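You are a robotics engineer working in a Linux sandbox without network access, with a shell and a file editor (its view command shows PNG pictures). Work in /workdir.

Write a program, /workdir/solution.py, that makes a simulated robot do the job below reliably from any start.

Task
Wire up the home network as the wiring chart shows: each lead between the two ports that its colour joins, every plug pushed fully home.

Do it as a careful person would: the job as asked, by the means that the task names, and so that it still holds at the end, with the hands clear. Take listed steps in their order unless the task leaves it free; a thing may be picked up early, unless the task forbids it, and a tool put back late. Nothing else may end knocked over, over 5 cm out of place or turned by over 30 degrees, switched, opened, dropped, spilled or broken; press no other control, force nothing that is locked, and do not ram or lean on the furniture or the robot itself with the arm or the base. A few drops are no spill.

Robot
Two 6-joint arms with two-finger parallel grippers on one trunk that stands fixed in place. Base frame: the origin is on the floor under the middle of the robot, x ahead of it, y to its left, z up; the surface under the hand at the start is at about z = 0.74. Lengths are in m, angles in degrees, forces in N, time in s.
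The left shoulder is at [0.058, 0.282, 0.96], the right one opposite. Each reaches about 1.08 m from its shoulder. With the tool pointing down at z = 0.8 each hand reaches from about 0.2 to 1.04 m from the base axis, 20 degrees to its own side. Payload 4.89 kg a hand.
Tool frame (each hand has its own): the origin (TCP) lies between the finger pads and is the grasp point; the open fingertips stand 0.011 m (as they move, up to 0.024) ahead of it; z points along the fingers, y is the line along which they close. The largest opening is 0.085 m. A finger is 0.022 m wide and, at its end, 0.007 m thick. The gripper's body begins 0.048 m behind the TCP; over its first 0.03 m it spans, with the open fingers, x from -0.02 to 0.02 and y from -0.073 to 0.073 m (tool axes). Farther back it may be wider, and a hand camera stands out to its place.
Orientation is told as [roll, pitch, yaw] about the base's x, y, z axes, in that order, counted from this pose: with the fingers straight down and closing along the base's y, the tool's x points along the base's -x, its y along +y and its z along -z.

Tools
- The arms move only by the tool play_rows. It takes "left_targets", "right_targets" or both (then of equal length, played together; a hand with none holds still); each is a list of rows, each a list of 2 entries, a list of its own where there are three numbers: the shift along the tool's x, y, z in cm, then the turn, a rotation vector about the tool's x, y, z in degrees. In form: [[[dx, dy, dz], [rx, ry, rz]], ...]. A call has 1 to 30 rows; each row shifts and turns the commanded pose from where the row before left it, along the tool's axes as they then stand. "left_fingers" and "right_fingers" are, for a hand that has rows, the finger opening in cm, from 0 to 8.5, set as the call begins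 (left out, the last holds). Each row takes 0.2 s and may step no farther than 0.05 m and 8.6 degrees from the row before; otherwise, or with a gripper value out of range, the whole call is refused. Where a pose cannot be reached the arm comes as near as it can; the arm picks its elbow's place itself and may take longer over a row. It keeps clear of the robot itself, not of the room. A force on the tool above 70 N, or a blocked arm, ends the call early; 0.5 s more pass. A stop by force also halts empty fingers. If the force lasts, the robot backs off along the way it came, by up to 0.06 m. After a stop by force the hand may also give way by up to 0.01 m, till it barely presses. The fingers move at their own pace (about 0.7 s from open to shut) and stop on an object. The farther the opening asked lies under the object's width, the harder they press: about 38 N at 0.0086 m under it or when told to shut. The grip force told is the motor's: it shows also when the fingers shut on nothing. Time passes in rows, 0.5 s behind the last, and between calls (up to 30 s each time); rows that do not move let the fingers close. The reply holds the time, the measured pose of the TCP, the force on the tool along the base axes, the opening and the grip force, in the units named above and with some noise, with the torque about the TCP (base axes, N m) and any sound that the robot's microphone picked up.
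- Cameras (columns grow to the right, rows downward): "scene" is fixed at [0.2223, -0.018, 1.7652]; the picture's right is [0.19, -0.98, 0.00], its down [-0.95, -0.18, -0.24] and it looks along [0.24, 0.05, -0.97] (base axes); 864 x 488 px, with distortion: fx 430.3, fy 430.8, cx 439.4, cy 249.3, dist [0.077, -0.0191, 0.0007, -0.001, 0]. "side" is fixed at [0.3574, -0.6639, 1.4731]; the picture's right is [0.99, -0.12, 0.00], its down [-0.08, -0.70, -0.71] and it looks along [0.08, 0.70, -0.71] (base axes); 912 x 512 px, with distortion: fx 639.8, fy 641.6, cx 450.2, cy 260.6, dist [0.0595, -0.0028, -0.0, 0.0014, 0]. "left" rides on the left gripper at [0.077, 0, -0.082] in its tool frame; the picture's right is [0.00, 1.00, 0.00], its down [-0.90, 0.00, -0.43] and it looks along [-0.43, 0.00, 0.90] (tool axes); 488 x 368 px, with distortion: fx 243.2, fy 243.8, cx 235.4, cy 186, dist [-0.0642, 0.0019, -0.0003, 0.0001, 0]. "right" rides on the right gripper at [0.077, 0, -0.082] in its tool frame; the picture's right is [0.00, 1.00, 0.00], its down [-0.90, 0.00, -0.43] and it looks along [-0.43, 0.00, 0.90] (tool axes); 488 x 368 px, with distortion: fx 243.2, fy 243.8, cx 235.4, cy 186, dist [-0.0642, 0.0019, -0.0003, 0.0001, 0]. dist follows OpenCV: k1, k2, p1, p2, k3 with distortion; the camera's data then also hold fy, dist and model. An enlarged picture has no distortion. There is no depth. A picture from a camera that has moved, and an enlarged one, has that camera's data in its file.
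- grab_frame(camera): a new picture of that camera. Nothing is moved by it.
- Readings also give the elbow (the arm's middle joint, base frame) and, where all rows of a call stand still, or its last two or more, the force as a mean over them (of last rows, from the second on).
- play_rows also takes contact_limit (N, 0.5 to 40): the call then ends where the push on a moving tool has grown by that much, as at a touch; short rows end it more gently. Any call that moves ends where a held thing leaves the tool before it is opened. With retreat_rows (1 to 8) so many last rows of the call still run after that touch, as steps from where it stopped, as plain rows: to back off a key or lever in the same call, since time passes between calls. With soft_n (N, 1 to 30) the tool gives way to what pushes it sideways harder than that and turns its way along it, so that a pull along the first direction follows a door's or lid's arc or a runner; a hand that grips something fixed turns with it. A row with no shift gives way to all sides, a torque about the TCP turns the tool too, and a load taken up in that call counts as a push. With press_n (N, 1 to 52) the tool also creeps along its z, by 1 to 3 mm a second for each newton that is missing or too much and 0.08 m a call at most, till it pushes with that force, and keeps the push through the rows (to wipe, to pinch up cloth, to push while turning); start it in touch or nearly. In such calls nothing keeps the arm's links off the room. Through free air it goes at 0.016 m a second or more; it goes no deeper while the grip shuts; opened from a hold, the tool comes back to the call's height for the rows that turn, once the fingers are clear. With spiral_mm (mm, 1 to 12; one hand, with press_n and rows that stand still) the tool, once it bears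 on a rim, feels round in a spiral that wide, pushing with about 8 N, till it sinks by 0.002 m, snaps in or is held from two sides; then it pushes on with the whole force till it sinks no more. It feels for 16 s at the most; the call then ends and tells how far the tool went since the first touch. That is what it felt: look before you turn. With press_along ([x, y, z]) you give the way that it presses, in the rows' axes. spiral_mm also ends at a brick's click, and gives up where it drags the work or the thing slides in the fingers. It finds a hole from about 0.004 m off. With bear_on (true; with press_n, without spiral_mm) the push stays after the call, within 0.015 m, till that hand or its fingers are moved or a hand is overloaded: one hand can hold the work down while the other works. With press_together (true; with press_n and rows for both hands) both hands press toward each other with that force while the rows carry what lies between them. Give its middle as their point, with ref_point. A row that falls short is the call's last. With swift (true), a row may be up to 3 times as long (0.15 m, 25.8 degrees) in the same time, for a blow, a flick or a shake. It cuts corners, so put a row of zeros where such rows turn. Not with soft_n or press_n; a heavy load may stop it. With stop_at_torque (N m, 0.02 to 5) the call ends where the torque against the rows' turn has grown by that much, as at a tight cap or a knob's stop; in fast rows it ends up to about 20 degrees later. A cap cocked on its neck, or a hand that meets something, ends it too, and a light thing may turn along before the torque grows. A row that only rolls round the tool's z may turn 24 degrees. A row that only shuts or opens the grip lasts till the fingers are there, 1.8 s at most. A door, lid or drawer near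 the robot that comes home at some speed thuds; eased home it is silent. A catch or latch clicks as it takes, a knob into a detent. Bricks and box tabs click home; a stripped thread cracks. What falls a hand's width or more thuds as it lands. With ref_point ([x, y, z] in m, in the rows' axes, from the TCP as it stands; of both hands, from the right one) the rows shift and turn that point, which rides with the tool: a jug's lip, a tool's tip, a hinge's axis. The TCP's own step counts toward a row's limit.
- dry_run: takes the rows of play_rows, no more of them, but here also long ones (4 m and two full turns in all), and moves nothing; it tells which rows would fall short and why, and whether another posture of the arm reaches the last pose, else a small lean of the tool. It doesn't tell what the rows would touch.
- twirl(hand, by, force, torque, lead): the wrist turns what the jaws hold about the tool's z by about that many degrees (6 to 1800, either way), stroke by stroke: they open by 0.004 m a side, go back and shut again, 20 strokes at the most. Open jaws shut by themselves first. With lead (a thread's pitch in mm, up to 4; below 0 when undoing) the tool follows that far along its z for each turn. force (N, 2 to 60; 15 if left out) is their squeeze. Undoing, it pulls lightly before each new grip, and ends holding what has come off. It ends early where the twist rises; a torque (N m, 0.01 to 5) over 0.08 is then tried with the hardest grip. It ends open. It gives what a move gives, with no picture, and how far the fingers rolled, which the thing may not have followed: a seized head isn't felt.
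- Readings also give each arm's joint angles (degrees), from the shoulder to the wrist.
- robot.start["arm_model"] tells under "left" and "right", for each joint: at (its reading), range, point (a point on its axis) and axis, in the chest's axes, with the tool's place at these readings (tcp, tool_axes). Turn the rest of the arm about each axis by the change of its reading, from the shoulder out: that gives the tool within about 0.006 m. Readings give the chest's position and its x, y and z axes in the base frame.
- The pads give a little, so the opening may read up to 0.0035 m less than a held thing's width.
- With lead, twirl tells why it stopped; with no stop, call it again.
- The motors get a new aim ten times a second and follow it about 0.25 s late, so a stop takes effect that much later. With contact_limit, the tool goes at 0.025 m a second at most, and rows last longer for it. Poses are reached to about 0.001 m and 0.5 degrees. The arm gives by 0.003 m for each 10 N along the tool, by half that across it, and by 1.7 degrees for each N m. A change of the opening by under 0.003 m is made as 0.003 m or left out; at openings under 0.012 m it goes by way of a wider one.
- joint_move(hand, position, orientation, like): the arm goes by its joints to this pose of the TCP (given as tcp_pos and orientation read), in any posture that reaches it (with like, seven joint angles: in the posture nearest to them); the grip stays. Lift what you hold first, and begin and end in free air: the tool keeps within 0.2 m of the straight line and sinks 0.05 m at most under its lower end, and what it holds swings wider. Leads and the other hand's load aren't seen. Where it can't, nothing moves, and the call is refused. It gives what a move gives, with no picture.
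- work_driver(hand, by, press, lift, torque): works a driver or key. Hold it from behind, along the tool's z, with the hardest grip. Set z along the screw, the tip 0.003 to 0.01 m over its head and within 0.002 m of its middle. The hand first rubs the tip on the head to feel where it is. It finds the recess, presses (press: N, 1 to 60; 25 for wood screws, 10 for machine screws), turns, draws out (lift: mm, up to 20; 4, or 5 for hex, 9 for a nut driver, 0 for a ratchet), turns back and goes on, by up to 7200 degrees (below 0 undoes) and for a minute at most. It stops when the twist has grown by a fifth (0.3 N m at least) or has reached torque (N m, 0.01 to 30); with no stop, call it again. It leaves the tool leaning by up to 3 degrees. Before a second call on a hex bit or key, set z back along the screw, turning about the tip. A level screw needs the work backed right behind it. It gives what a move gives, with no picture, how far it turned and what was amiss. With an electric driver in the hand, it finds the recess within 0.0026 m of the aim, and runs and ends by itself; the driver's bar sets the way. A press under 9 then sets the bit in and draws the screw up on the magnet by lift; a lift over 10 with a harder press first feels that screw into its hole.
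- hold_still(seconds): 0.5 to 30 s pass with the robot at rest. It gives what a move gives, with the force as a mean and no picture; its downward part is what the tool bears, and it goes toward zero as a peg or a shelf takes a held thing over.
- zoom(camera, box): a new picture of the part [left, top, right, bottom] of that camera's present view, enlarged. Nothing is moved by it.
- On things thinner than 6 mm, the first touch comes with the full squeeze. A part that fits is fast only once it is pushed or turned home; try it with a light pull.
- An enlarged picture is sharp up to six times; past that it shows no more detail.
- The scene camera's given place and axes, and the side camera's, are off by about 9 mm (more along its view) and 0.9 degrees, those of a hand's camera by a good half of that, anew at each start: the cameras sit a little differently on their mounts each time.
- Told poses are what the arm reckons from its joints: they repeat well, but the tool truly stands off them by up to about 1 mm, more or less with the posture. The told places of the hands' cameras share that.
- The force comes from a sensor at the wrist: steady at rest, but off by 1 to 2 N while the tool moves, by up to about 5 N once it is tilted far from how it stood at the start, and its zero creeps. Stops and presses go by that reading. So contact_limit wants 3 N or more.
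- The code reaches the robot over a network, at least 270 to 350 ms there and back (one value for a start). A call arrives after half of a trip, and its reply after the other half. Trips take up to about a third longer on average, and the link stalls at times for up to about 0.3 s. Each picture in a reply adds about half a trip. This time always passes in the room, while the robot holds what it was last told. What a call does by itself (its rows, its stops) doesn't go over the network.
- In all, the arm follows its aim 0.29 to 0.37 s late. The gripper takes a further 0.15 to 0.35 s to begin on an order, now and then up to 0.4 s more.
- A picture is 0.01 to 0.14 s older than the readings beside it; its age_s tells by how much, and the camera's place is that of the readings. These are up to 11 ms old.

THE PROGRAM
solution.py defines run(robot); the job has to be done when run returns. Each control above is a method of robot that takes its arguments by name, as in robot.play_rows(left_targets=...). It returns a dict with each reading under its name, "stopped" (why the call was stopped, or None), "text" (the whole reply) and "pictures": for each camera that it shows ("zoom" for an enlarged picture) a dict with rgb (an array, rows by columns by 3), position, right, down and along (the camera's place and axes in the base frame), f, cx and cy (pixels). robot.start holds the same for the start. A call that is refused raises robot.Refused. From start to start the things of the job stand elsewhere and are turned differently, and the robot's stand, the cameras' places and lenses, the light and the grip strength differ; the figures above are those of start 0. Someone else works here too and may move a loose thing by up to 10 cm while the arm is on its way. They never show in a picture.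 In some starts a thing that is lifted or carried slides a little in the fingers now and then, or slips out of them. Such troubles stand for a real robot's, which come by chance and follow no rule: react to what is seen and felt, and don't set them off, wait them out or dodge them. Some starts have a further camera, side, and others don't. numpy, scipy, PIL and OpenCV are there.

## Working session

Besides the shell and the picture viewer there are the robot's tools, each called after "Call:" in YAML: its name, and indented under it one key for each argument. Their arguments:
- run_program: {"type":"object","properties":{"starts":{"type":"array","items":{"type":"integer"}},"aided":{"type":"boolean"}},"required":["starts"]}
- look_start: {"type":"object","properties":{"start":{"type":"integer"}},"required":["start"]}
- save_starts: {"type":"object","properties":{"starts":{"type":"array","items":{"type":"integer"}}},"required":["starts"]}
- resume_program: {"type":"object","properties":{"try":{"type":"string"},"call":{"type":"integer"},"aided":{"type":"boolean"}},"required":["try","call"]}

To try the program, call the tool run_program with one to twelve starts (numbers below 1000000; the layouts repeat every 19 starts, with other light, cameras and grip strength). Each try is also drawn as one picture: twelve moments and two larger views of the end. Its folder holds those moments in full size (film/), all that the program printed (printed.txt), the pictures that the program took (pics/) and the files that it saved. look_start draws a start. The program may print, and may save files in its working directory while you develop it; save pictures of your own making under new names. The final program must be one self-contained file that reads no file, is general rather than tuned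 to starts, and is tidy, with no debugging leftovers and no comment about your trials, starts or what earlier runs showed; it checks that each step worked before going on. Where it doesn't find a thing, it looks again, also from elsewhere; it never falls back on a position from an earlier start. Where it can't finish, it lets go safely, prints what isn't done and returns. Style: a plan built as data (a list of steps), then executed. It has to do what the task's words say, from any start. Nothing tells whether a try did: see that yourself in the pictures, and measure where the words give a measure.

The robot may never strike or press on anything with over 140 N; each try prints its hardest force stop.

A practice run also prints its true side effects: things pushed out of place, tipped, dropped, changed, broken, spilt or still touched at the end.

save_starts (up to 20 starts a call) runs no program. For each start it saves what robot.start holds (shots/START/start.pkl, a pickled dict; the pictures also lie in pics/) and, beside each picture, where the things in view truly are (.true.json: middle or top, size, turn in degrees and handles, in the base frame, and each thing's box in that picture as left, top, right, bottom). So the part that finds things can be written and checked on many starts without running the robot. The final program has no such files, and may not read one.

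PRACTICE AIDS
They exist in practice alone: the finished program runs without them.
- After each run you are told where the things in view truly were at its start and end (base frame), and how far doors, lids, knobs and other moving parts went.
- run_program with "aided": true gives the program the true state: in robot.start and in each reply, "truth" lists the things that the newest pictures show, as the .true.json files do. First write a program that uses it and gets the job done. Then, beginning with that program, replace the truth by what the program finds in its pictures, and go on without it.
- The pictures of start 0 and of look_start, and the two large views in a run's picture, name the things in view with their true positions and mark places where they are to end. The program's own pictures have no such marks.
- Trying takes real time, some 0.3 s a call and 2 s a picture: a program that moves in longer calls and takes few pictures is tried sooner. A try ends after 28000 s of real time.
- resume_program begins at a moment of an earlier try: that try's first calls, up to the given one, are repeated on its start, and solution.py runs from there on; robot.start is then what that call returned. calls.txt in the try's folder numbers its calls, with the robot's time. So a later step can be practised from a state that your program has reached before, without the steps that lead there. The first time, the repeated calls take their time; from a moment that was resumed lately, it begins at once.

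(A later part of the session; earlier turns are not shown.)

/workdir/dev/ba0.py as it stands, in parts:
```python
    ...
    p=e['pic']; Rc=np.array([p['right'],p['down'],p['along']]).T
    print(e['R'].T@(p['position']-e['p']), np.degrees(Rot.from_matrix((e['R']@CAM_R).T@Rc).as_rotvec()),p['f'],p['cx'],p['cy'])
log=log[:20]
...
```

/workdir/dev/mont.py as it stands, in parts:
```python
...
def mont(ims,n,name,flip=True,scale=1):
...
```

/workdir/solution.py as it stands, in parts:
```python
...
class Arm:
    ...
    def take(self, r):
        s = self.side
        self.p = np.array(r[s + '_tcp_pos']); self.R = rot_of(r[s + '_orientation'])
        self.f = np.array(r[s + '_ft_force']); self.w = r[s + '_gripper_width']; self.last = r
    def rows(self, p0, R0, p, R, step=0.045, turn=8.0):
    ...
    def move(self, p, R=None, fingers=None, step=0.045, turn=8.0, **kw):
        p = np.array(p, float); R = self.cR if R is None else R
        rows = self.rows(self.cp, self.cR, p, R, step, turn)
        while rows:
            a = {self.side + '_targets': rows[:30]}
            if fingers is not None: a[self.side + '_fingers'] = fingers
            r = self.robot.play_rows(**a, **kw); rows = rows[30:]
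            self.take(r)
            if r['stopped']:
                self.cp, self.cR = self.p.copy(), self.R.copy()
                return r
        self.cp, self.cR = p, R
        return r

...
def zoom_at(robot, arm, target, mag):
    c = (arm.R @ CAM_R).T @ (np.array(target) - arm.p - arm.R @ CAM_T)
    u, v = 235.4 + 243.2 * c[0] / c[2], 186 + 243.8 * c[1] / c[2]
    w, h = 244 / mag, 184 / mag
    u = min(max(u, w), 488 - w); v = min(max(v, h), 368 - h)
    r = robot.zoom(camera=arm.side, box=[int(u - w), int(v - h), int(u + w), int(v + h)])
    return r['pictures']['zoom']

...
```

View /workdir/view/a.png

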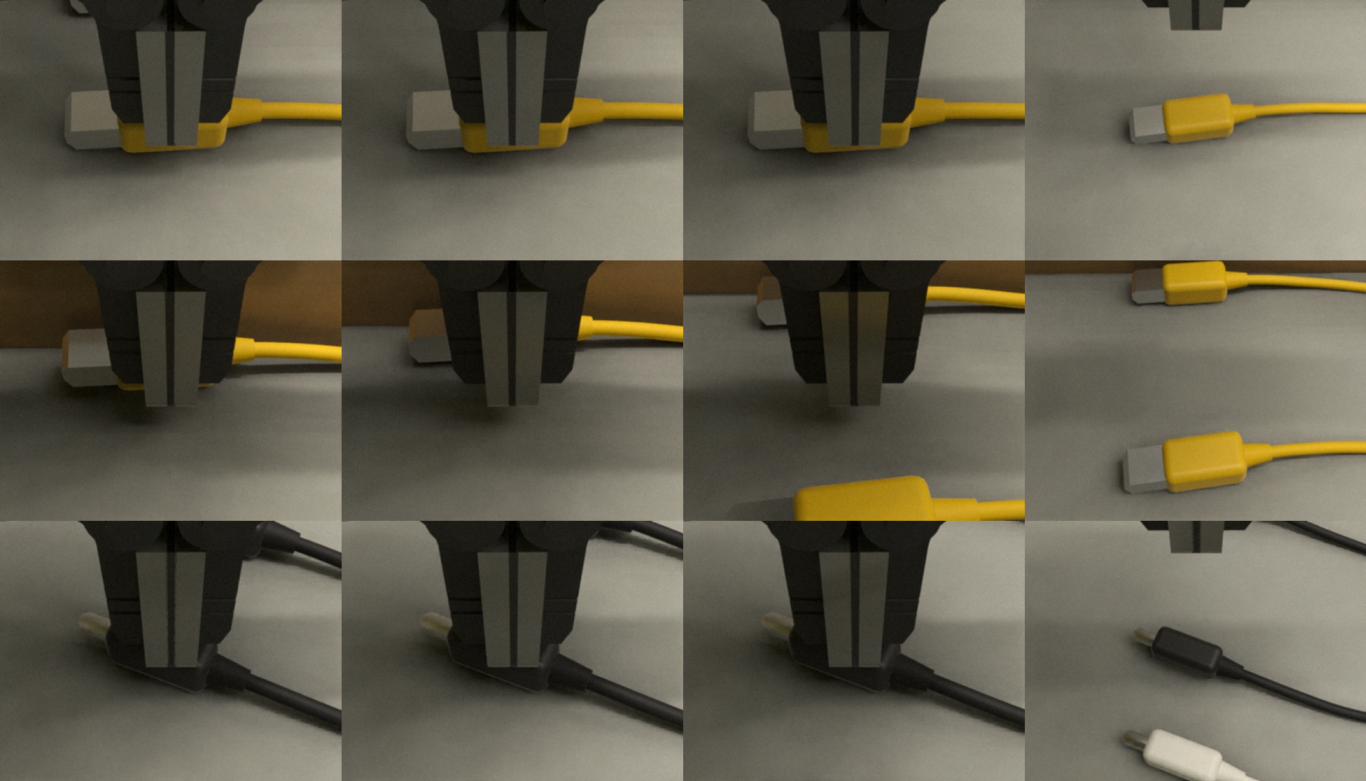

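```bash
mkdir -p /workdir/src; cd /workdir; cat > src/10_head.py <<'EOF'
"""Wire up the home network: five leads, ten plugs, as the wiring chart shows.

The hands find the row of devices, calibrate their cameras on its ports, and then work
through a plan of one step per port: find the plug, pick it up, push it home, check it.
Lengths are in m, angles in degrees and forces in N.
"""
import math
from dataclasses import dataclass, field, replace

import cv2
import numpy as np
from scipy.optimize import least_squares
from scipy.spatial.transform import Rotation

# ---------------------------------------------------------------- the job and its parts

CHART = {
    "black": ("battery 12 V", "modem POWER"),
    "red": ("battery 9 V", "router POWER"),
    "white": ("battery USB", "drive POWER"),
    "blue": ("modem LAN", "router WAN"),
    "yellow": ("router LAN 1", "drive LAN"),
}

# Each device: its left and right end along the row, its height and depth, its grey value.
DEVICES = {
    "modem": (0.2985, 0.191, 0.071, 0.076, 0.9),
    "battery": (0.169, 0.021, 0.077, 0.086, 0.12),
    "router": (0.0035, -0.184, 0.071, 0.086, 0.9),
    "drive": (-0.2015, -0.3005, 0.080, 0.076, 0.35),
}

# Each port: its place along the row and the kind of plug that it takes.
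PORTS = {
    "modem POWER": (0.2674, "barrel"),
    "modem LAN": (0.2234, "lan"),
    "battery 12 V": (0.1403, "barrel"),
    "battery 9 V": (0.0953, "barrel"),
    "battery USB": (0.0501, "usb"),
    "router POWER": (-0.0246, "barrel"),
    "router WAN": (-0.0679, "lan"),
    "router LAN 1": (-0.1118, "lan"),
    "router LAN 2": (-0.1548, "lan"),
    "drive POWER": (-0.2296, "barrel"),
    "drive LAN": (-0.2718, "lan"),
}
PORT_HEIGHT = 0.046
PORT_MARKS = {"barrel": (0.0073, 0.0073), "lan": (0.0137, 0.0100), "usb": (0.0143, 0.0068)}
TABLE_Z = 0.74
EOF
cat > src/20_robot.py <<'EOF'

# ---------------------------------------------------------------- arms and cameras

TOOL_DOWN = np.diag([-1.0, 1.0, -1.0])
CAMERA_AT = np.array([0.077, 0.0, -0.082])
CAMERA_TILT = 25.5
CAMERA_AXES = Rotation.from_euler("y", -CAMERA_TILT, degrees=True).as_matrix() @ np.array(
    [[0.0, -1.0, 0.0], [1.0, 0.0, 0.0], [0.0, 0.0, 1.0]])
UP = np.array([0.0, 0.0, 1.0])
STILL = [[0.0, 0.0, 0.0], [0.0, 0.0, 0.0]]


class Setback(Exception):
    """An action did not work; the step may be tried again."""


def turned(angles):
    """The rotation matrix of [roll, pitch, yaw]."""
    return Rotation.from_euler("xyz", angles, degrees=True).as_matrix()


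def heading(yaw):
    return np.array([math.cos(math.radians(yaw)), math.sin(math.radians(yaw)), 0.0])


def wrapped(angle):
    return (angle + 180.0) % 360.0 - 180.0


@dataclass
class Shot:
    """A picture without distortion, and the camera that took it."""
    rgb: np.ndarray
    origin: np.ndarray
    axes: np.ndarray
    focal: float
    centre: np.ndarray

    def remounted(self, mount):
        """The same picture with the camera shifted and turned on its mount."""
        return replace(self, origin=self.origin + self.axes @ mount[:3],
                       axes=self.axes @ Rotation.from_rotvec(mount[3:]).as_matrix())

    def project(self, points):
        local = (points - self.origin) @ self.axes
        return self.centre + self.focal * local[..., :2] / np.maximum(local[..., 2:], 1e-3)

    def holds(self, pixels, margin=1.0):
        size = np.array(self.rgb.shape[1::-1])
        return np.all((pixels > margin) & (pixels < size - 1 - margin), axis=-1)

    def sample(self, grid):
        """The colours at a grid of points, and which of them are in view."""
        pixels = self.project(grid).astype(np.float32)
        return cv2.remap(self.rgb, pixels, None, cv2.INTER_LINEAR, borderMode=cv2.BORDER_REPLICATE), self.holds(pixels)


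class Hand:
    """One arm: its readings, the pose that it was last told, and its camera."""

    def __init__(self, robot, side):
        self.robot, self.side = robot, side
        self.sign = 1.0 if side == "left" else -1.0
        self.base = np.array(robot.start["arm_model"][side]["point"][0][:2])
        self.shoulder_z = robot.start["chest position"][2]
        self.lens = robot.start["pictures"][side]
        self.mount = np.zeros(6)
        self.angles = np.zeros(3)
        self.read(robot.start)
        self.rest()

    def read(self, reply):
        self.pos = np.array(reply[self.side + "_tcp_pos"])
        self.angles = self.angles + wrapped(np.array(reply[self.side + "_orientation"]) - self.angles)
        self.force = np.array(reply[self.side + "_ft_force"])
        self.width = reply[self.side + "_gripper_width"]
        self.heard = str(reply.get("heard", ""))
        self.stopped = reply["stopped"]

    def rest(self):
        """Take the measured pose as the commanded one, as the robot does after a stop."""
        self.aim, self.aim_angles = self.pos.copy(), self.angles.copy()

    @property
    def axes(self):
        return turned(self.angles) @ TOOL_DOWN

    def play(self, rows, fingers=None, **options):
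        options[self.side + "_targets"] = rows
        if fingers is not None:
            options[self.side + "_fingers"] = 100.0 * fingers
        reply = self.robot.play_rows(**options)
        self.angles = self.aim_angles.copy()
        self.read(reply)
        if self.stopped or "out of reach" in reply["text"]:
            self.stopped = self.stopped or "out of reach"
            self.rest()
        return not self.stopped

    def go(self, pos, angles=None, fingers=None, step=0.04, settle=0, **options):
        """Move in a straight line; tell whether the move ran to its end."""
        start = np.r_[self.aim, self.aim_angles]
        change = np.r_[pos, self.aim_angles if angles is None else angles] - start
        count = max(1, math.ceil(max(np.linalg.norm(change[:3]) / step, np.abs(change[3:]).sum() / 8.0) - 1e-6))
        poses = start + np.outer(np.minimum(np.arange(count + settle + 1) / count, 1.0), change)
        frames = turned(poses[:, 3:]) @ TOOL_DOWN
        rows = [[(100.0 * frames[i].T @ (poses[i + 1, :3] - poses[i, :3])).tolist(),
                 Rotation.from_matrix(frames[i].T @ frames[i + 1]).as_rotvec(degrees=True).tolist()]
                for i in range(count + settle)]
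        chunk = min(30, math.ceil(150.0 * count / max(abs(change[5]), 1.0)))
        for first in range(0, len(rows), chunk):
            last = min(first + chunk, len(rows))
            self.aim, self.aim_angles = poses[last, :3], poses[last, 3:]
            if not self.play(rows[first:last], fingers, **options):
                return False
        return True

    def shift(self, by, **options):
        return self.go(self.aim + by, **options)

    def place(self, pos, angles, within=0.0003, **options):
        """Move, then trim until the measured pose is the one asked for."""
        done = self.go(pos, angles, settle=1, **options)
        for _ in range(3):
            miss, lean = pos - self.pos, np.asarray(angles) - self.angles
            if not done or (np.abs(miss).max() < within and np.abs(lean).max() < 0.5):
                break
            done = self.go(self.aim + 0.8 * miss, self.aim_angles + 0.6 * lean * (np.abs(lean) > 0.25), settle=1)
        return done

    def grip(self, opening):
        self.play([STILL] * 4, opening)
        return self.width

    def arm_heading(self, wrist):
        offset = np.asarray(wrist)[:2] - self.base
        aside = math.asin(min(1.0, 0.134 / np.linalg.norm(offset)))
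        return math.degrees(math.atan2(offset[1], offset[0]) + self.sign * aside)

    def slack(self, pos, angles):
        """How far the wrist is from the ends of its range in this pose; below 0 it is out of reach."""
        along = -turned(angles)[:, 2]
        wrist = pos - 0.242 * along
        facing = self.arm_heading(wrist)
        link = np.cross(along, heading(facing + 90.0))
        joint = wrist - 0.1 * link / np.linalg.norm(link)
        span = math.hypot((joint[:2] - self.base) @ heading(facing)[:2], joint[2] - self.shoulder_z)
        return min(span - 0.17, 0.79 - span, 0.01 * (168.0 - abs(angles[2] - facing)))

    def look(self, target, zoom):
        """An enlarged picture around a point."""
        lens = self.lens
        local = (self.axes @ CAMERA_AXES).T @ (target - self.pos - self.axes @ CAMERA_AT) - self.mount[:3]
        slope = local[:2] / local[2]
        middle = np.array([lens["cx"], lens["cy"]]) + lens["f"] * slope * (1.0 + lens["dist"][0] * min(slope @ slope, 1.5))
        size = np.array(lens["rgb"].shape[1::-1], float)
        half = size / (2.0 * zoom)
        middle = np.clip(middle, half, size - half)
        box = [int(round(value)) for value in (*(middle - half), *(middle + half))]
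        picture = self.robot.zoom(camera=self.side, box=box)["pictures"]["zoom"]
        axes = Rotation.from_matrix(np.array([picture["right"], picture["down"], picture["along"]]).T).as_matrix()
        shot = Shot(picture["rgb"].astype(np.float32), np.array(picture["position"]), axes,
                    picture["f"], np.array([picture["cx"], picture["cy"]]))
        return shot.remounted(self.mount)


def view_pose(target, distance, tilt, yaw, pitch=None):
    """The tool pose from which the camera sees a point, tilted from the vertical by so much."""
    angles = np.array([0.0, CAMERA_TILT - tilt if pitch is None else pitch, yaw])
    sight = math.sin(math.radians(tilt)) * heading(yaw) - math.cos(math.radians(tilt)) * UP
    return target - distance * sight - turned(angles) @ TOOL_DOWN @ CAMERA_AT, angles
EOF
cat > src/30_rack.py <<'EOF'

# ---------------------------------------------------------------- the row of devices


@dataclass
class Rack:
    """The row of devices. Its frame: x into their fronts, y along them, z up from the table."""
    origin: np.ndarray
    yaw: float
    offsets: dict = field(default_factory=dict)

    def world(self, points):
        return self.origin + np.asarray(points) @ turned([0.0, 0.0, self.yaw]).T

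    def local(self, points):
        return (np.asarray(points) - self.origin) @ turned([0.0, 0.0, self.yaw])

    def port(self, name):
        return self.world([0.0, PORTS[name][0] + self.offsets.get(name, 0.0), PORT_HEIGHT])


def plane_grid(corner, down, across, shape):
    """The points of a picture of that shape laid on a plane."""
    rows, columns = np.indices(shape)
    return corner + rows[..., None] * down + columns[..., None] * across


def mosaic(shots, grid):
    """Lay pictures on a grid of points; each point takes the one that has it nearest its middle."""
    image, best = np.zeros(grid.shape, np.float32), np.full(grid.shape[:2], np.inf)
    for shot in shots:
        colours, seen = shot.sample(grid)
        size = np.array(shot.rgb.shape[1::-1])
        cost = np.where(seen, np.abs(shot.project(grid) / size - 0.5).max(axis=-1), np.inf)
        image[cost < best] = colours[cost < best]
        best = np.minimum(best, cost)
    return image, np.isfinite(best)


def find_rack(shots):
    """Find the light and dark tops of the four devices in pictures from above."""
    cell, top = 0.003, TABLE_Z + 0.074
    along = 0.32 - cell * np.arange(214)
    depth = 0.095 - cell * np.arange(37)
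    pattern = np.full((len(depth), len(along)), 0.4, np.float32)
    for left, right, _, deep, grey in DEVICES.values():
        pattern[np.ix_((depth > 0) & (depth < deep), (along < left) & (along > right))] = grey
    best = (0.0, None)
    for yaw in np.arange(-24.0, 24.1, 1.0):
        frame = Rack(np.array([0.65, 0.0, top]), yaw)
        grid = frame.world(plane_grid(np.array([0.35, 0.65, 0.0]), np.array([-cell, 0, 0]), np.array([0, -cell, 0]), (230, 434)))
        image, seen = mosaic(shots, grid)
        grey = image.min(axis=-1)
        grey[~seen] = np.median(grey[seen])
        _, score, _, (column, row) = cv2.minMaxLoc(cv2.matchTemplate(grey, pattern, cv2.TM_CCOEFF_NORMED))
        if score > best[0]:
            origin = grid[row, column] - depth[0] * heading(yaw) - along[0] * heading(yaw + 90.0)
            best = (score, Rack(np.array([origin[0], origin[1], TABLE_Z]), yaw))
    return best[1] if best[0] > 0.55 else None


def port_pattern(name, cell):
    """How a port looks from the front: a dark hole with a grey rim on its device's face."""
    kind = PORTS[name][1]
    wide, high = PORT_MARKS[kind]
    half = np.ceil((np.array([high, wide]) / 2 + 0.0022) / cell).astype(int)
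    z, y = (np.indices(2 * half + 1) - half[:, None, None]) * cell
    out = np.hypot(y, z) - wide / 2 if kind == "barrel" else np.maximum(np.abs(y) - wide / 2, np.abs(z) - high / 2)
    face = DEVICES[name.split()[0]][4]
    pattern = np.interp(out, [-0.0005, -0.0002, 0.0002, 0.0005], [0.11, 0.5, 0.5, face])
    return cv2.GaussianBlur(pattern.astype(np.float32), (0, 0), 0.0003 / cell)


def peak(scores):
    """The best score of a map, and its place between the cells as (row, column) from the middle."""
    row, column = np.unravel_index(np.argmax(scores), scores.shape)
    if not (0 < row < scores.shape[0] - 1 and 0 < column < scores.shape[1] - 1):
        return 0.0, np.zeros(2)
    place = []
    for index, (a, b, c) in ((row, scores[row - 1:row + 2, column]), (column, scores[row, column - 1:column + 2])):
        place.append(index + 0.5 * (a - c) / min(a - 2 * b + c, -1e-9))
    return scores[row, column], np.array(place) - (np.array(scores.shape) - 1) / 2


def port_scores(shot, rack, name, middle, reach, cell):
    """How well the port's pattern fits around a point of the face; None if that is out of view."""
    pattern = port_pattern(name, cell)
    shape = np.array(pattern.shape) + 2 * round(reach / cell)
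    down, across = -cell * UP, -cell * heading(rack.yaw + 90.0)
    grid = plane_grid(middle - (shape[0] - 1) / 2 * down - (shape[1] - 1) / 2 * across, down, across, shape)
    colours, seen = shot.sample(grid)
    if seen.mean() < 0.9:
        return None
    return cv2.matchTemplate(colours.min(axis=-1), pattern, cv2.TM_CCOEFF_NORMED)


def locate_port(shot, rack, name, middle, reach=0.003):
    """The point of the face at which the picture shows the port, or None."""
    cell = 0.00025
    scores = port_scores(shot, rack, name, middle, reach, cell)
    score, (row, column) = (0.0, (0, 0)) if scores is None else peak(scores)
    return middle - cell * (row * UP + column * heading(rack.yaw + 90.0)) if score > 0.6 else None


def sight_ports(shot, rack, reach):
    """The pixel of each port that a picture shows: first all ports together, then each alone."""
    cell = 0.0005
    maps = [port_scores(shot, rack, name, rack.port(name), reach, cell) for name in PORTS]
    maps = [cv2.dilate(scores, np.ones((3, 5))) + scores for scores in maps if scores is not None]
    if len(maps) < 2:
        return {}
    _, (row, column) = peak(sum(maps))
    shift = -cell * (row * UP + column * heading(rack.yaw + 90.0))
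    places = {name: locate_port(shot, rack, name, rack.port(name) + shift) for name in PORTS}
    return {name: shot.project(place) for name, place in places.items() if place is not None}


def calibrate(shots, rack):
    """Solve for the camera's mount and the ports' places from pictures at several angles.

    Gives the mount, the rack and the number of sightings that agree, within 0.5 mm, on them.
    """
    names = list(PORTS)

    def unpack(values):
        return values[:6], Rack(values[6:9], math.degrees(values[9]), dict(zip(names, values[10:])))

    def misses(values, sightings):
        mount, frame = unpack(values)
        result = []
        for shot, pixels in zip(shots, sightings):
            if pixels:
                shot = shot.remounted(mount)
                points = np.array([frame.port(name) for name in pixels])
                scale = np.linalg.norm(points - shot.origin, axis=1, keepdims=True) / shot.focal
                result.append((shot.project(points) - np.array(list(pixels.values()))) * scale)
        return np.concatenate(result) if result else np.zeros((0, 2))

    def cost(values, sightings):
        return np.r_[misses(values, sightings).ravel(), 0.02 * values[:6], 0.1 * values[10:]] * 1000.0

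    values = np.r_[np.zeros(6), rack.origin, math.radians(rack.yaw), np.zeros(len(names))]
    for reach, tolerance in ((0.018, 2.0), (0.005, 0.4), (0.003, 0.3)):
        mount, frame = unpack(values)
        sightings = [sight_ports(shot.remounted(mount), frame, reach) for shot in shots]
        for loss in ("soft_l1", "cauchy"):
            values = least_squares(cost, values, args=(sightings,), loss=loss, f_scale=tolerance, x_scale=0.001, max_nfev=40).x
    return (*unpack(values), int((np.linalg.norm(misses(values, sightings), axis=1) < 0.0005).sum()))
EOF
cat > dev/t_rack.py <<'EOF'

import pickle, time
np.set_printoptions(precision=4,suppress=True,linewidth=170)
def run(robot):
    OUT=open('out.txt','w')
    def say(*a): print(*a,file=OUT,flush=True)
    hands=[Hand(robot,'left'),Hand(robot,'right')]
    log=dict(over=[],cal={},survey=[])
    for h in hands:
        h.go([0.48,h.sign*0.2,1.25],[0,5,0],settle=2)
        log['over'].append(h.look(np.array([0.62,h.sign*0.1,0.8]),1.3))
    t=time.time(); rack=find_rack(log['over']); say(rack,time.time()-t)
    for h in hands: h.go([0.35,h.sign*0.55,1.2],[0,0,h.sign*20])
    for h in hands:
        shots=[]
        h.go(rack.world([-0.15,h.sign*0.2,0.3]),[0,0,0])
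        ys=[0.19,-0.03]
        for tilt,yaw,dist,pitch in ((30,0,0.27,None),(55,-30,0.26,None),(55,0,0.24,None),(55,30,0.26,None)):
            for y in ys:
                tg=rack.world([0,h.sign*y,PORT_HEIGHT])
                p,a=view_pose(tg,dist,tilt,rack.yaw+yaw*h.sign,pitch)
                ok=h.go(p,a,settle=3); say(h.side,tilt,yaw,y,p,round(h.slack(p,a),3),ok)
                shots.append(h.look(tg,1.7))
            ys=ys[::-1]
        log['cal'][h.side]=shots
        t=time.time(); h.mount,r,n=calibrate(shots,rack)
        say('CAL',h.side,h.mount[:3]*1000,np.degrees(h.mount[3:]),r.origin,round(r.yaw,2),(np.array(list(r.offsets.values()))*1000).round(1),n,round(time.time()-t,1))
        h.go(rack.world([-0.15,h.sign*0.2,0.3]),[0,0,0])
        h.go([rack.origin[0]-0.14,rack.origin[1]+h.sign*0.22,1.22],[0,8,0],settle=3)
        for y in (0.33,0.09):
            for x in (-0.11,-0.34):
                log['survey'].append(h.look(rack.world([x,h.sign*y,0]),3.0))
        log['truth'+h.side]=robot.grab_frame(camera=h.side)['truth']
        log['rack'+h.side]=vars(r)
        h.go([0.35,h.sign*0.55,1.2],[0,0,h.sign*20])
    pack=lambda s:{**vars(s),'rgb':s.rgb.astype('u1')}
    log['over']=[pack(s) for s in log['over']]; log['survey']=[pack(s) for s in log['survey']]
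    log['cal']={k:[pack(s) for s in v] for k,v in log['cal'].items()}
    pickle.dump(log,open('log.pkl','wb'))
EOF
cat src/*.py dev/t_rack.py > solution.py; python3 -c "
exec(open('solution.py').read()); print(CAMERA_AXES.T)"
```

```text
[[ 0.      1.      0.    ]
 [-0.9026  0.     -0.4305]
 [-0.4305  0.      0.9026]]
```

Call:
run_program:
  starts: [2,9]
  aided: true

```text
start 2: the program ran to its end; ended at 96 s after 56 calls; force stops 0; side effects: none; picture: runs/008_start2/film.png
truly, at the start (base frame, m): black lead middle [0.441, 0.008, 0.743]; black plug middle [0.463, 0.148, 0.746], turned -14.0 degrees; black plug middle [0.501, 0.135, 0.746], turned -12.0 degrees; red lead middle [0.361, -0.192, 0.741]; red plug middle [0.387, -0.331, 0.746], turned -161.0 degrees; red plug middle [0.425, -0.318, 0.746], turned -161.0 degrees; white lead middle [0.433, 0.103, 0.744]; white plug middle [0.447, 0.242, 0.745], turned -14.0 degrees; white plug middle [0.486, 0.232, 0.746], turned -14.0 degrees; blue lead middle [0.492, -0.051, 0.743]; blue plug middle [0.507, -0.192, 0.746], turned -167.0 degrees; blue plug middle [0.547, -0.185, 0.746], turned -166.0 degrees; yellow lead middle [0.645, 0.037, 0.742]; yellow plug middle [0.623, 0.178, 0.746], turned 1.0 degrees; yellow plug middle [0.663, 0.179, 0.746], turned 1.0 degrees; spacer middle [0.448, -0.391, 0.746], turned 90.0 degrees
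truly, at the end (base frame, m): black lead middle [0.441, 0.008, 0.743]; black plug middle [0.463, 0.148, 0.746], turned -14.0 degrees; black plug middle [0.501, 0.135, 0.746], turned -12.0 degrees; red lead middle [0.361, -0.192, 0.741]; red plug middle [0.387, -0.331, 0.746], turned -161.0 degrees; red plug middle [0.425, -0.318, 0.746], turned -161.0 degrees; white lead middle [0.433, 0.103, 0.744]; white plug middle [0.447, 0.242, 0.745], turned -14.0 degrees; white plug middle [0.486, 0.232, 0.746], turned -14.0 degrees; blue lead middle [0.492, -0.051, 0.743]; blue plug middle [0.507, -0.192, 0.746], turned -167.0 degrees; blue plug middle [0.547, -0.185, 0.746], turned -166.0 degrees; yellow lead middle [0.645, 0.037, 0.742]; yellow plug middle [0.623, 0.178, 0.746], turned 1.0 degrees; yellow plug middle [0.663, 0.179, 0.746], turned 1.0 degrees

start 9: the program ran to its end; ended at 94 s after 56 calls; force stops 0; side effects: none; picture: runs/008_start9/film.png
truly, at the start (base frame, m): black lead middle [0.499, 0.079, 0.742]; black plug middle [0.418, 0.195, 0.746], turned 27.0 degrees; black plug middle [0.454, 0.213, 0.746], turned 27.0 degrees; red lead middle [0.468, -0.078, 0.743]; red plug middle [0.444, -0.217, 0.746], turned 178.0 degrees; red plug middle [0.484, -0.219, 0.746], turned 178.0 degrees; white lead middle [0.374, -0.009, 0.742]; white plug middle [0.297, 0.11, 0.745], turned 25.0 degrees; white plug middle [0.333, 0.127, 0.746], turned 25.0 degrees; blue lead middle [0.445, -0.162, 0.767]; blue plug middle [0.461, -0.293, 0.746], turned -165.0 degrees; blue plug middle [0.5, -0.283, 0.746], turned -166.0 degrees; yellow lead middle [0.596, 0.089, 0.788]; yellow plug middle [0.531, 0.192, 0.746], turned 23.0 degrees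; yellow plug middle [0.568, 0.207, 0.746], turned 23.0 degrees; wiring chart middle [0.834, -0.038, 0.948], turned -91.0 degrees
truly, at the end (base frame, m): black lead middle [0.499, 0.079, 0.742]; black plug middle [0.418, 0.195, 0.746], turned 27.0 degrees; black plug middle [0.454, 0.213, 0.746], turned 27.0 degrees; red lead middle [0.468, -0.078, 0.743]; red plug middle [0.444, -0.217, 0.746], turned 178.0 degrees; red plug middle [0.484, -0.219, 0.746], turned 178.0 degrees; white lead middle [0.374, -0.009, 0.742]; white plug middle [0.297, 0.11, 0.745], turned 25.0 degrees; white plug middle [0.333, 0.127, 0.746], turned 25.0 degrees; blue lead middle [0.445, -0.162, 0.767]; blue plug middle [0.461, -0.293, 0.746], turned -165.0 degrees; blue plug middle [0.5, -0.283, 0.746], turned -166.0 degrees; yellow lead middle [0.596, 0.089, 0.788]; yellow plug middle [0.531, 0.192, 0.746], turned 23.0 degrees; yellow plug middle [0.568, 0.207, 0.746], turned 23.0 degrees; folded red t-shirt middle [0.444, 0.461, 0.792], turned -90.0 degrees
```

```bash
cd /workdir; cat runs/008_start2/out.txt; grep -h "CAL\|Rack" runs/008_start9/out.txt
```

```text
Rack(origin=array([ 0.7034, -0.0369,  0.74  ]), yaw=np.float64(-1.0), offsets={}) 2.059053659439087
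left 30 0 0.19 [0.6549 0.1539 0.9441] 0.226 True
left 30 0 -0.03 [ 0.651  -0.066   0.9441] 0.115 True
left 55 -30 -0.03 [ 0.6123 -0.0126  0.9017] 0.298 True
left 55 -30 0.19 [0.6162 0.2074 0.9017] 0.215 True
left 55 0 0.19 [0.6175 0.1546 0.8902] 0.246 True
left 55 0 -0.03 [ 0.6137 -0.0654  0.8902] 0.236 True
left 55 30 -0.03 [ 0.6105 -0.1181  0.9017] 0.142 True
left 55 30 0.19 [0.6143 0.1018 0.9017] 0.299 True
CAL left [ 0.3998 -2.5155 -3.1885] [ 0.0728 -0.4993 -0.2157] [ 0.7069 -0.0405  0.7395] 0.03 [-0.4 -0.3 -0.1 -0.   0.1 -0.2  0.2  0.1  0.2  0.1  0.4] 47 0.9
right 30 0 0.19 [ 0.6483 -0.226   0.9441] 0.257 True
right 30 0 -0.03 [ 0.6521 -0.006   0.9441] 0.157 True
right 55 -30 -0.03 [ 0.6115 -0.0581  0.9017] 0.279 True
right 55 -30 0.19 [ 0.6077 -0.2781  0.9017] 0.188 True
right 55 0 0.19 [ 0.6109 -0.2254  0.8902] 0.209 True
right 55 0 -0.03 [ 0.6147 -0.0054  0.8902] 0.283 True
right 55 30 -0.03 [0.6134 0.0474 0.9017] 0.191 True
right 55 30 0.19 [ 0.6095 -0.1725  0.9017] 0.279 True
CAL right [ 0.8032 -2.6859 10.6885] [-0.6865 -0.2366  0.4248] [ 0.7083 -0.0401  0.7402] 0.02 [-0.3 -0.3  0.   0.   0.2 -0.1  0.2  0.1  0.1 -0.1  0.2] 47 0.8
Rack(origin=array([ 0.6132, -0.0444,  0.74  ]), yaw=np.float64(-1.0), offsets={}) 2.0032284259796143
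CAL left [ 1.9614 -2.2983 -5.2433] [-0.013   0.1724  0.6048] [ 0.6072 -0.04    0.7399] -0.01 [-0.3 -0.2 -0.1 -0.   0.1 -0.1  0.2  0.2  0.3 -0.2  0.2] 42 0.8
CAL right [ 6.9449 -0.4134 -0.5346] [ 0.1728 -0.0662 -0.0879] [ 0.6085 -0.04    0.7392] 0.05 [ 0.1  0.2 -0.   0.1  0.  -0.1  0.2  0.1  0.  -0.3 -0.1] 42 0.8
```

```bash
cd /workdir; cat > dev/lib.py <<'EOF'
import glob,pickle,json,time,sys,os
for _f in sorted(glob.glob('/workdir/src/*.py')): exec(compile(open(_f).read(),_f,'exec'))
from dev.mont import mont
np.set_printoptions(precision=4,suppress=True,linewidth=170)
def unpack(d): return Shot(**{**d,'rgb':d['rgb'].astype('f4')})
def oldshot(p,mount):
    ax=Rotation.from_matrix(np.array([p['right'],p['down'],p['along']]).T).as_matrix()
    return Shot(p['rgb'].astype('f4'),np.array(p['position']),ax,p['f'],np.array([p['cx'],p['cy']])).remounted(mount)
EOF
cat > /tmp/t.py <<'EOF'
exec(open('/workdir/dev/lib.py').read())
ims=[]
for s in (2,9):
    log=pickle.load(open(f'runs/008_start{s}/log.pkl','rb'))
    rack=Rack(**log['rackleft']); shots=[unpack(d) for d in log['survey']]
    grid=rack.world(plane_grid(np.array([0.1,0.45,0.007]),np.array([-.001,0,0]),np.array([0,-.001,0]),(560,900)))
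    im,seen=mosaic(shots,grid); ims.append(im.astype('u1'))
    for t in log['truthleft']+log['truthright']:
        if 'plug' in t['name']:
            q=rack.local(t['centre']); r,c=int((0.1-q[0])*1000),int((0.45-q[1])*1000)
            a=im[r-2:r+3,c-2:c+3].mean((0,1)); b=np.median(im[r-30:r+30,c-30:c+30].reshape(-1,3),0)
            print(t['name'],a.round(),b.round(),(a/b).round(2),end='; ')
    print()
    grid=rack.world(plane_grid(np.array([0.12,0.35,0.074]),np.array([-.001,0,0]),np.array([0,-.001,0]),(140,700)))
    top=mosaic(shots,grid)[0].astype('u1')
mont(ims+[top],2,'view/a.png',flip=False)
EOF
PYTHONPATH=. python3 /tmp/t.py
```

```text
Traceback (most recent call last):
  File "/tmp/t.py", line 1, in <module>
    exec(open('/workdir/dev/lib.py').read())
    ~~~~^^^^^^^^^^^^^^^^^^^^^^^^^^^^^^^^^^^^
  File "<string>", line 2, in <module>
  File "/workdir/src/10_head.py", line 10, in <module>
    import cv2
ModuleNotFoundError: No module named 'cv2'
```

View /workdir/view/a.png

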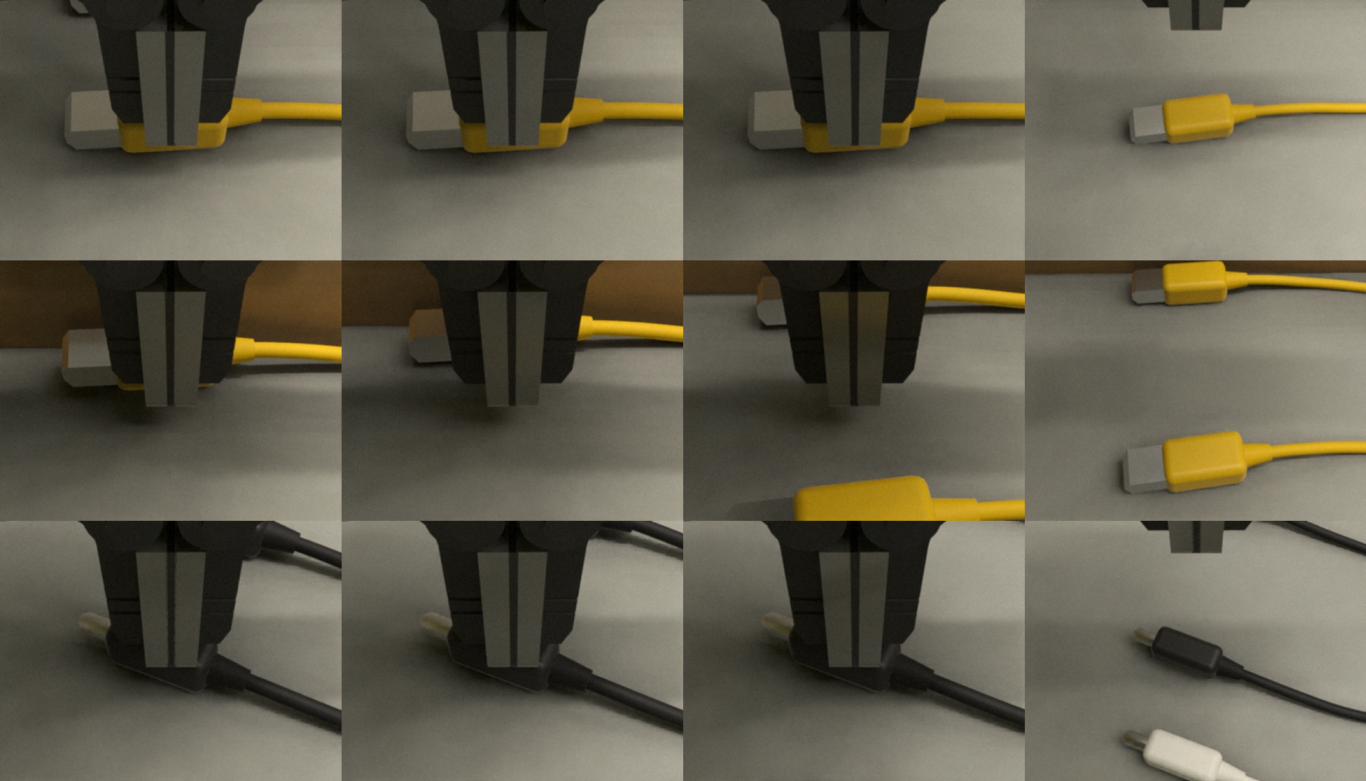

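```bash
cd /workdir; sed -i '1a sys.path.insert(0,"/workdir")' dev/lib.py; python3 /tmp/t.py
```

```text
black plug [69. 67. 64.] [116. 114. 105.] [0.6  0.59 0.61]; black plug [73. 70. 67.] [118. 115. 106.] [0.62 0.61 0.63]; red plug [144.  61.  54.] [114. 108.  98.] [1.27 0.56 0.55]; red plug [145.  65.  58.] [114. 107.  98.] [1.27 0.61 0.59]; white plug [172. 167. 155.] [111. 109. 100.] [1.54 1.54 1.55]; white plug [173. 168. 155.] [111. 108.  99.] [1.56 1.56 1.57]; blue plug [ 71.  88. 132.] [108. 104.  97.] [0.66 0.85 1.35]; blue plug [ 70.  87. 130.] [113. 109. 103.] [0.62 0.8  1.27]; yellow plug [162. 130.  39.] [104. 101.  89.] [1.56 1.29 0.44]; yellow plug [169. 135.  38.] [100.  97.  87.] [1.68 1.39 0.44]; black plug [69. 67. 64.] [116. 114. 105.] [0.6  0.59 0.61]; black plug [73. 70. 67.] [118. 115. 106.] [0.62 0.61 0.63]; red plug [144.  61.  54.] [114. 108.  98.] [1.27 0.56 0.55]; red plug [145.  65.  58.] [114. 107.  98.] [1.27 0.61 0.59]; white plug [172. 167. 155.] [111. 109. 100.] [1.54 1.54 1.55]; white plug [173. 168. 155.] [111. 108.  99.] [1.56 1.56 1.57]; blue plug [ 71.  88. 132.] [108. 104.  97.] [0.66 0.85 1.35]; blue plug [ 70.  87. 130.] [113. 109. 103.] [0.62 0.8  1.27]; yellow plug [162. 130.  39.] [104. 101.  89.] [1.56 1.29 0.44]; yellow plug [169. 135.  38.] [100.  97.  87.] [1.68 1.39 0.44]; 
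black plug [62. 60. 57.] [107. 107.  97.] [0.58 0.57 0.59]; black plug [57. 56. 53.] [108. 107.  98.] [0.53 0.52 0.54]; red plug [109.  48.  43.] [97. 96. 91.] [1.13 0.5  0.48]; red plug [90. 45. 51.] [98. 97. 91.] [0.92 0.46 0.55]; white plug [179. 177. 162.] [114. 114. 104.] [1.57 1.56 1.57]; white plug [184. 181. 166.] [118. 117. 106.] [1.56 1.55 1.57]; blue plug [ 56.  76. 119.] [96. 98. 93.] [0.58 0.78 1.28]; blue plug [ 52.  73. 117.] [96. 98. 94.] [0.54 0.74 1.24]; yellow plug [154. 123.  36.] [97. 95. 83.] [1.58 1.29 0.43]; yellow plug [159. 128.  35.] [92. 90. 79.] [1.73 1.41 0.44]; black plug [62. 60. 57.] [107. 107.  97.] [0.58 0.57 0.59]; black plug [57. 56. 53.] [108. 107.  98.] [0.53 0.52 0.54]; red plug [109.  48.  43.] [97. 96. 91.] [1.13 0.5  0.48]; red plug [90. 45. 51.] [98. 97. 91.] [0.92 0.46 0.55]; white plug [179. 177. 162.] [114. 114. 104.] [1.57 1.56 1.57]; white plug [184. 181. 166.] [118. 117. 106.] [1.56 1.55 1.57]; blue plug [ 56.  76. 119.] [96. 98. 93.] [0.58 0.78 1.28]; blue plug [ 52.  73. 117.] [96. 98. 94.] [0.54 0.74 1.24]; yellow plug [154. 123.  36.] [97. 95. 83.] [1.58 1.29 0.43]; yellow plug [159. 128.  35.] [92. 90. 79.] [1.73 1.41 0.44]; 
```

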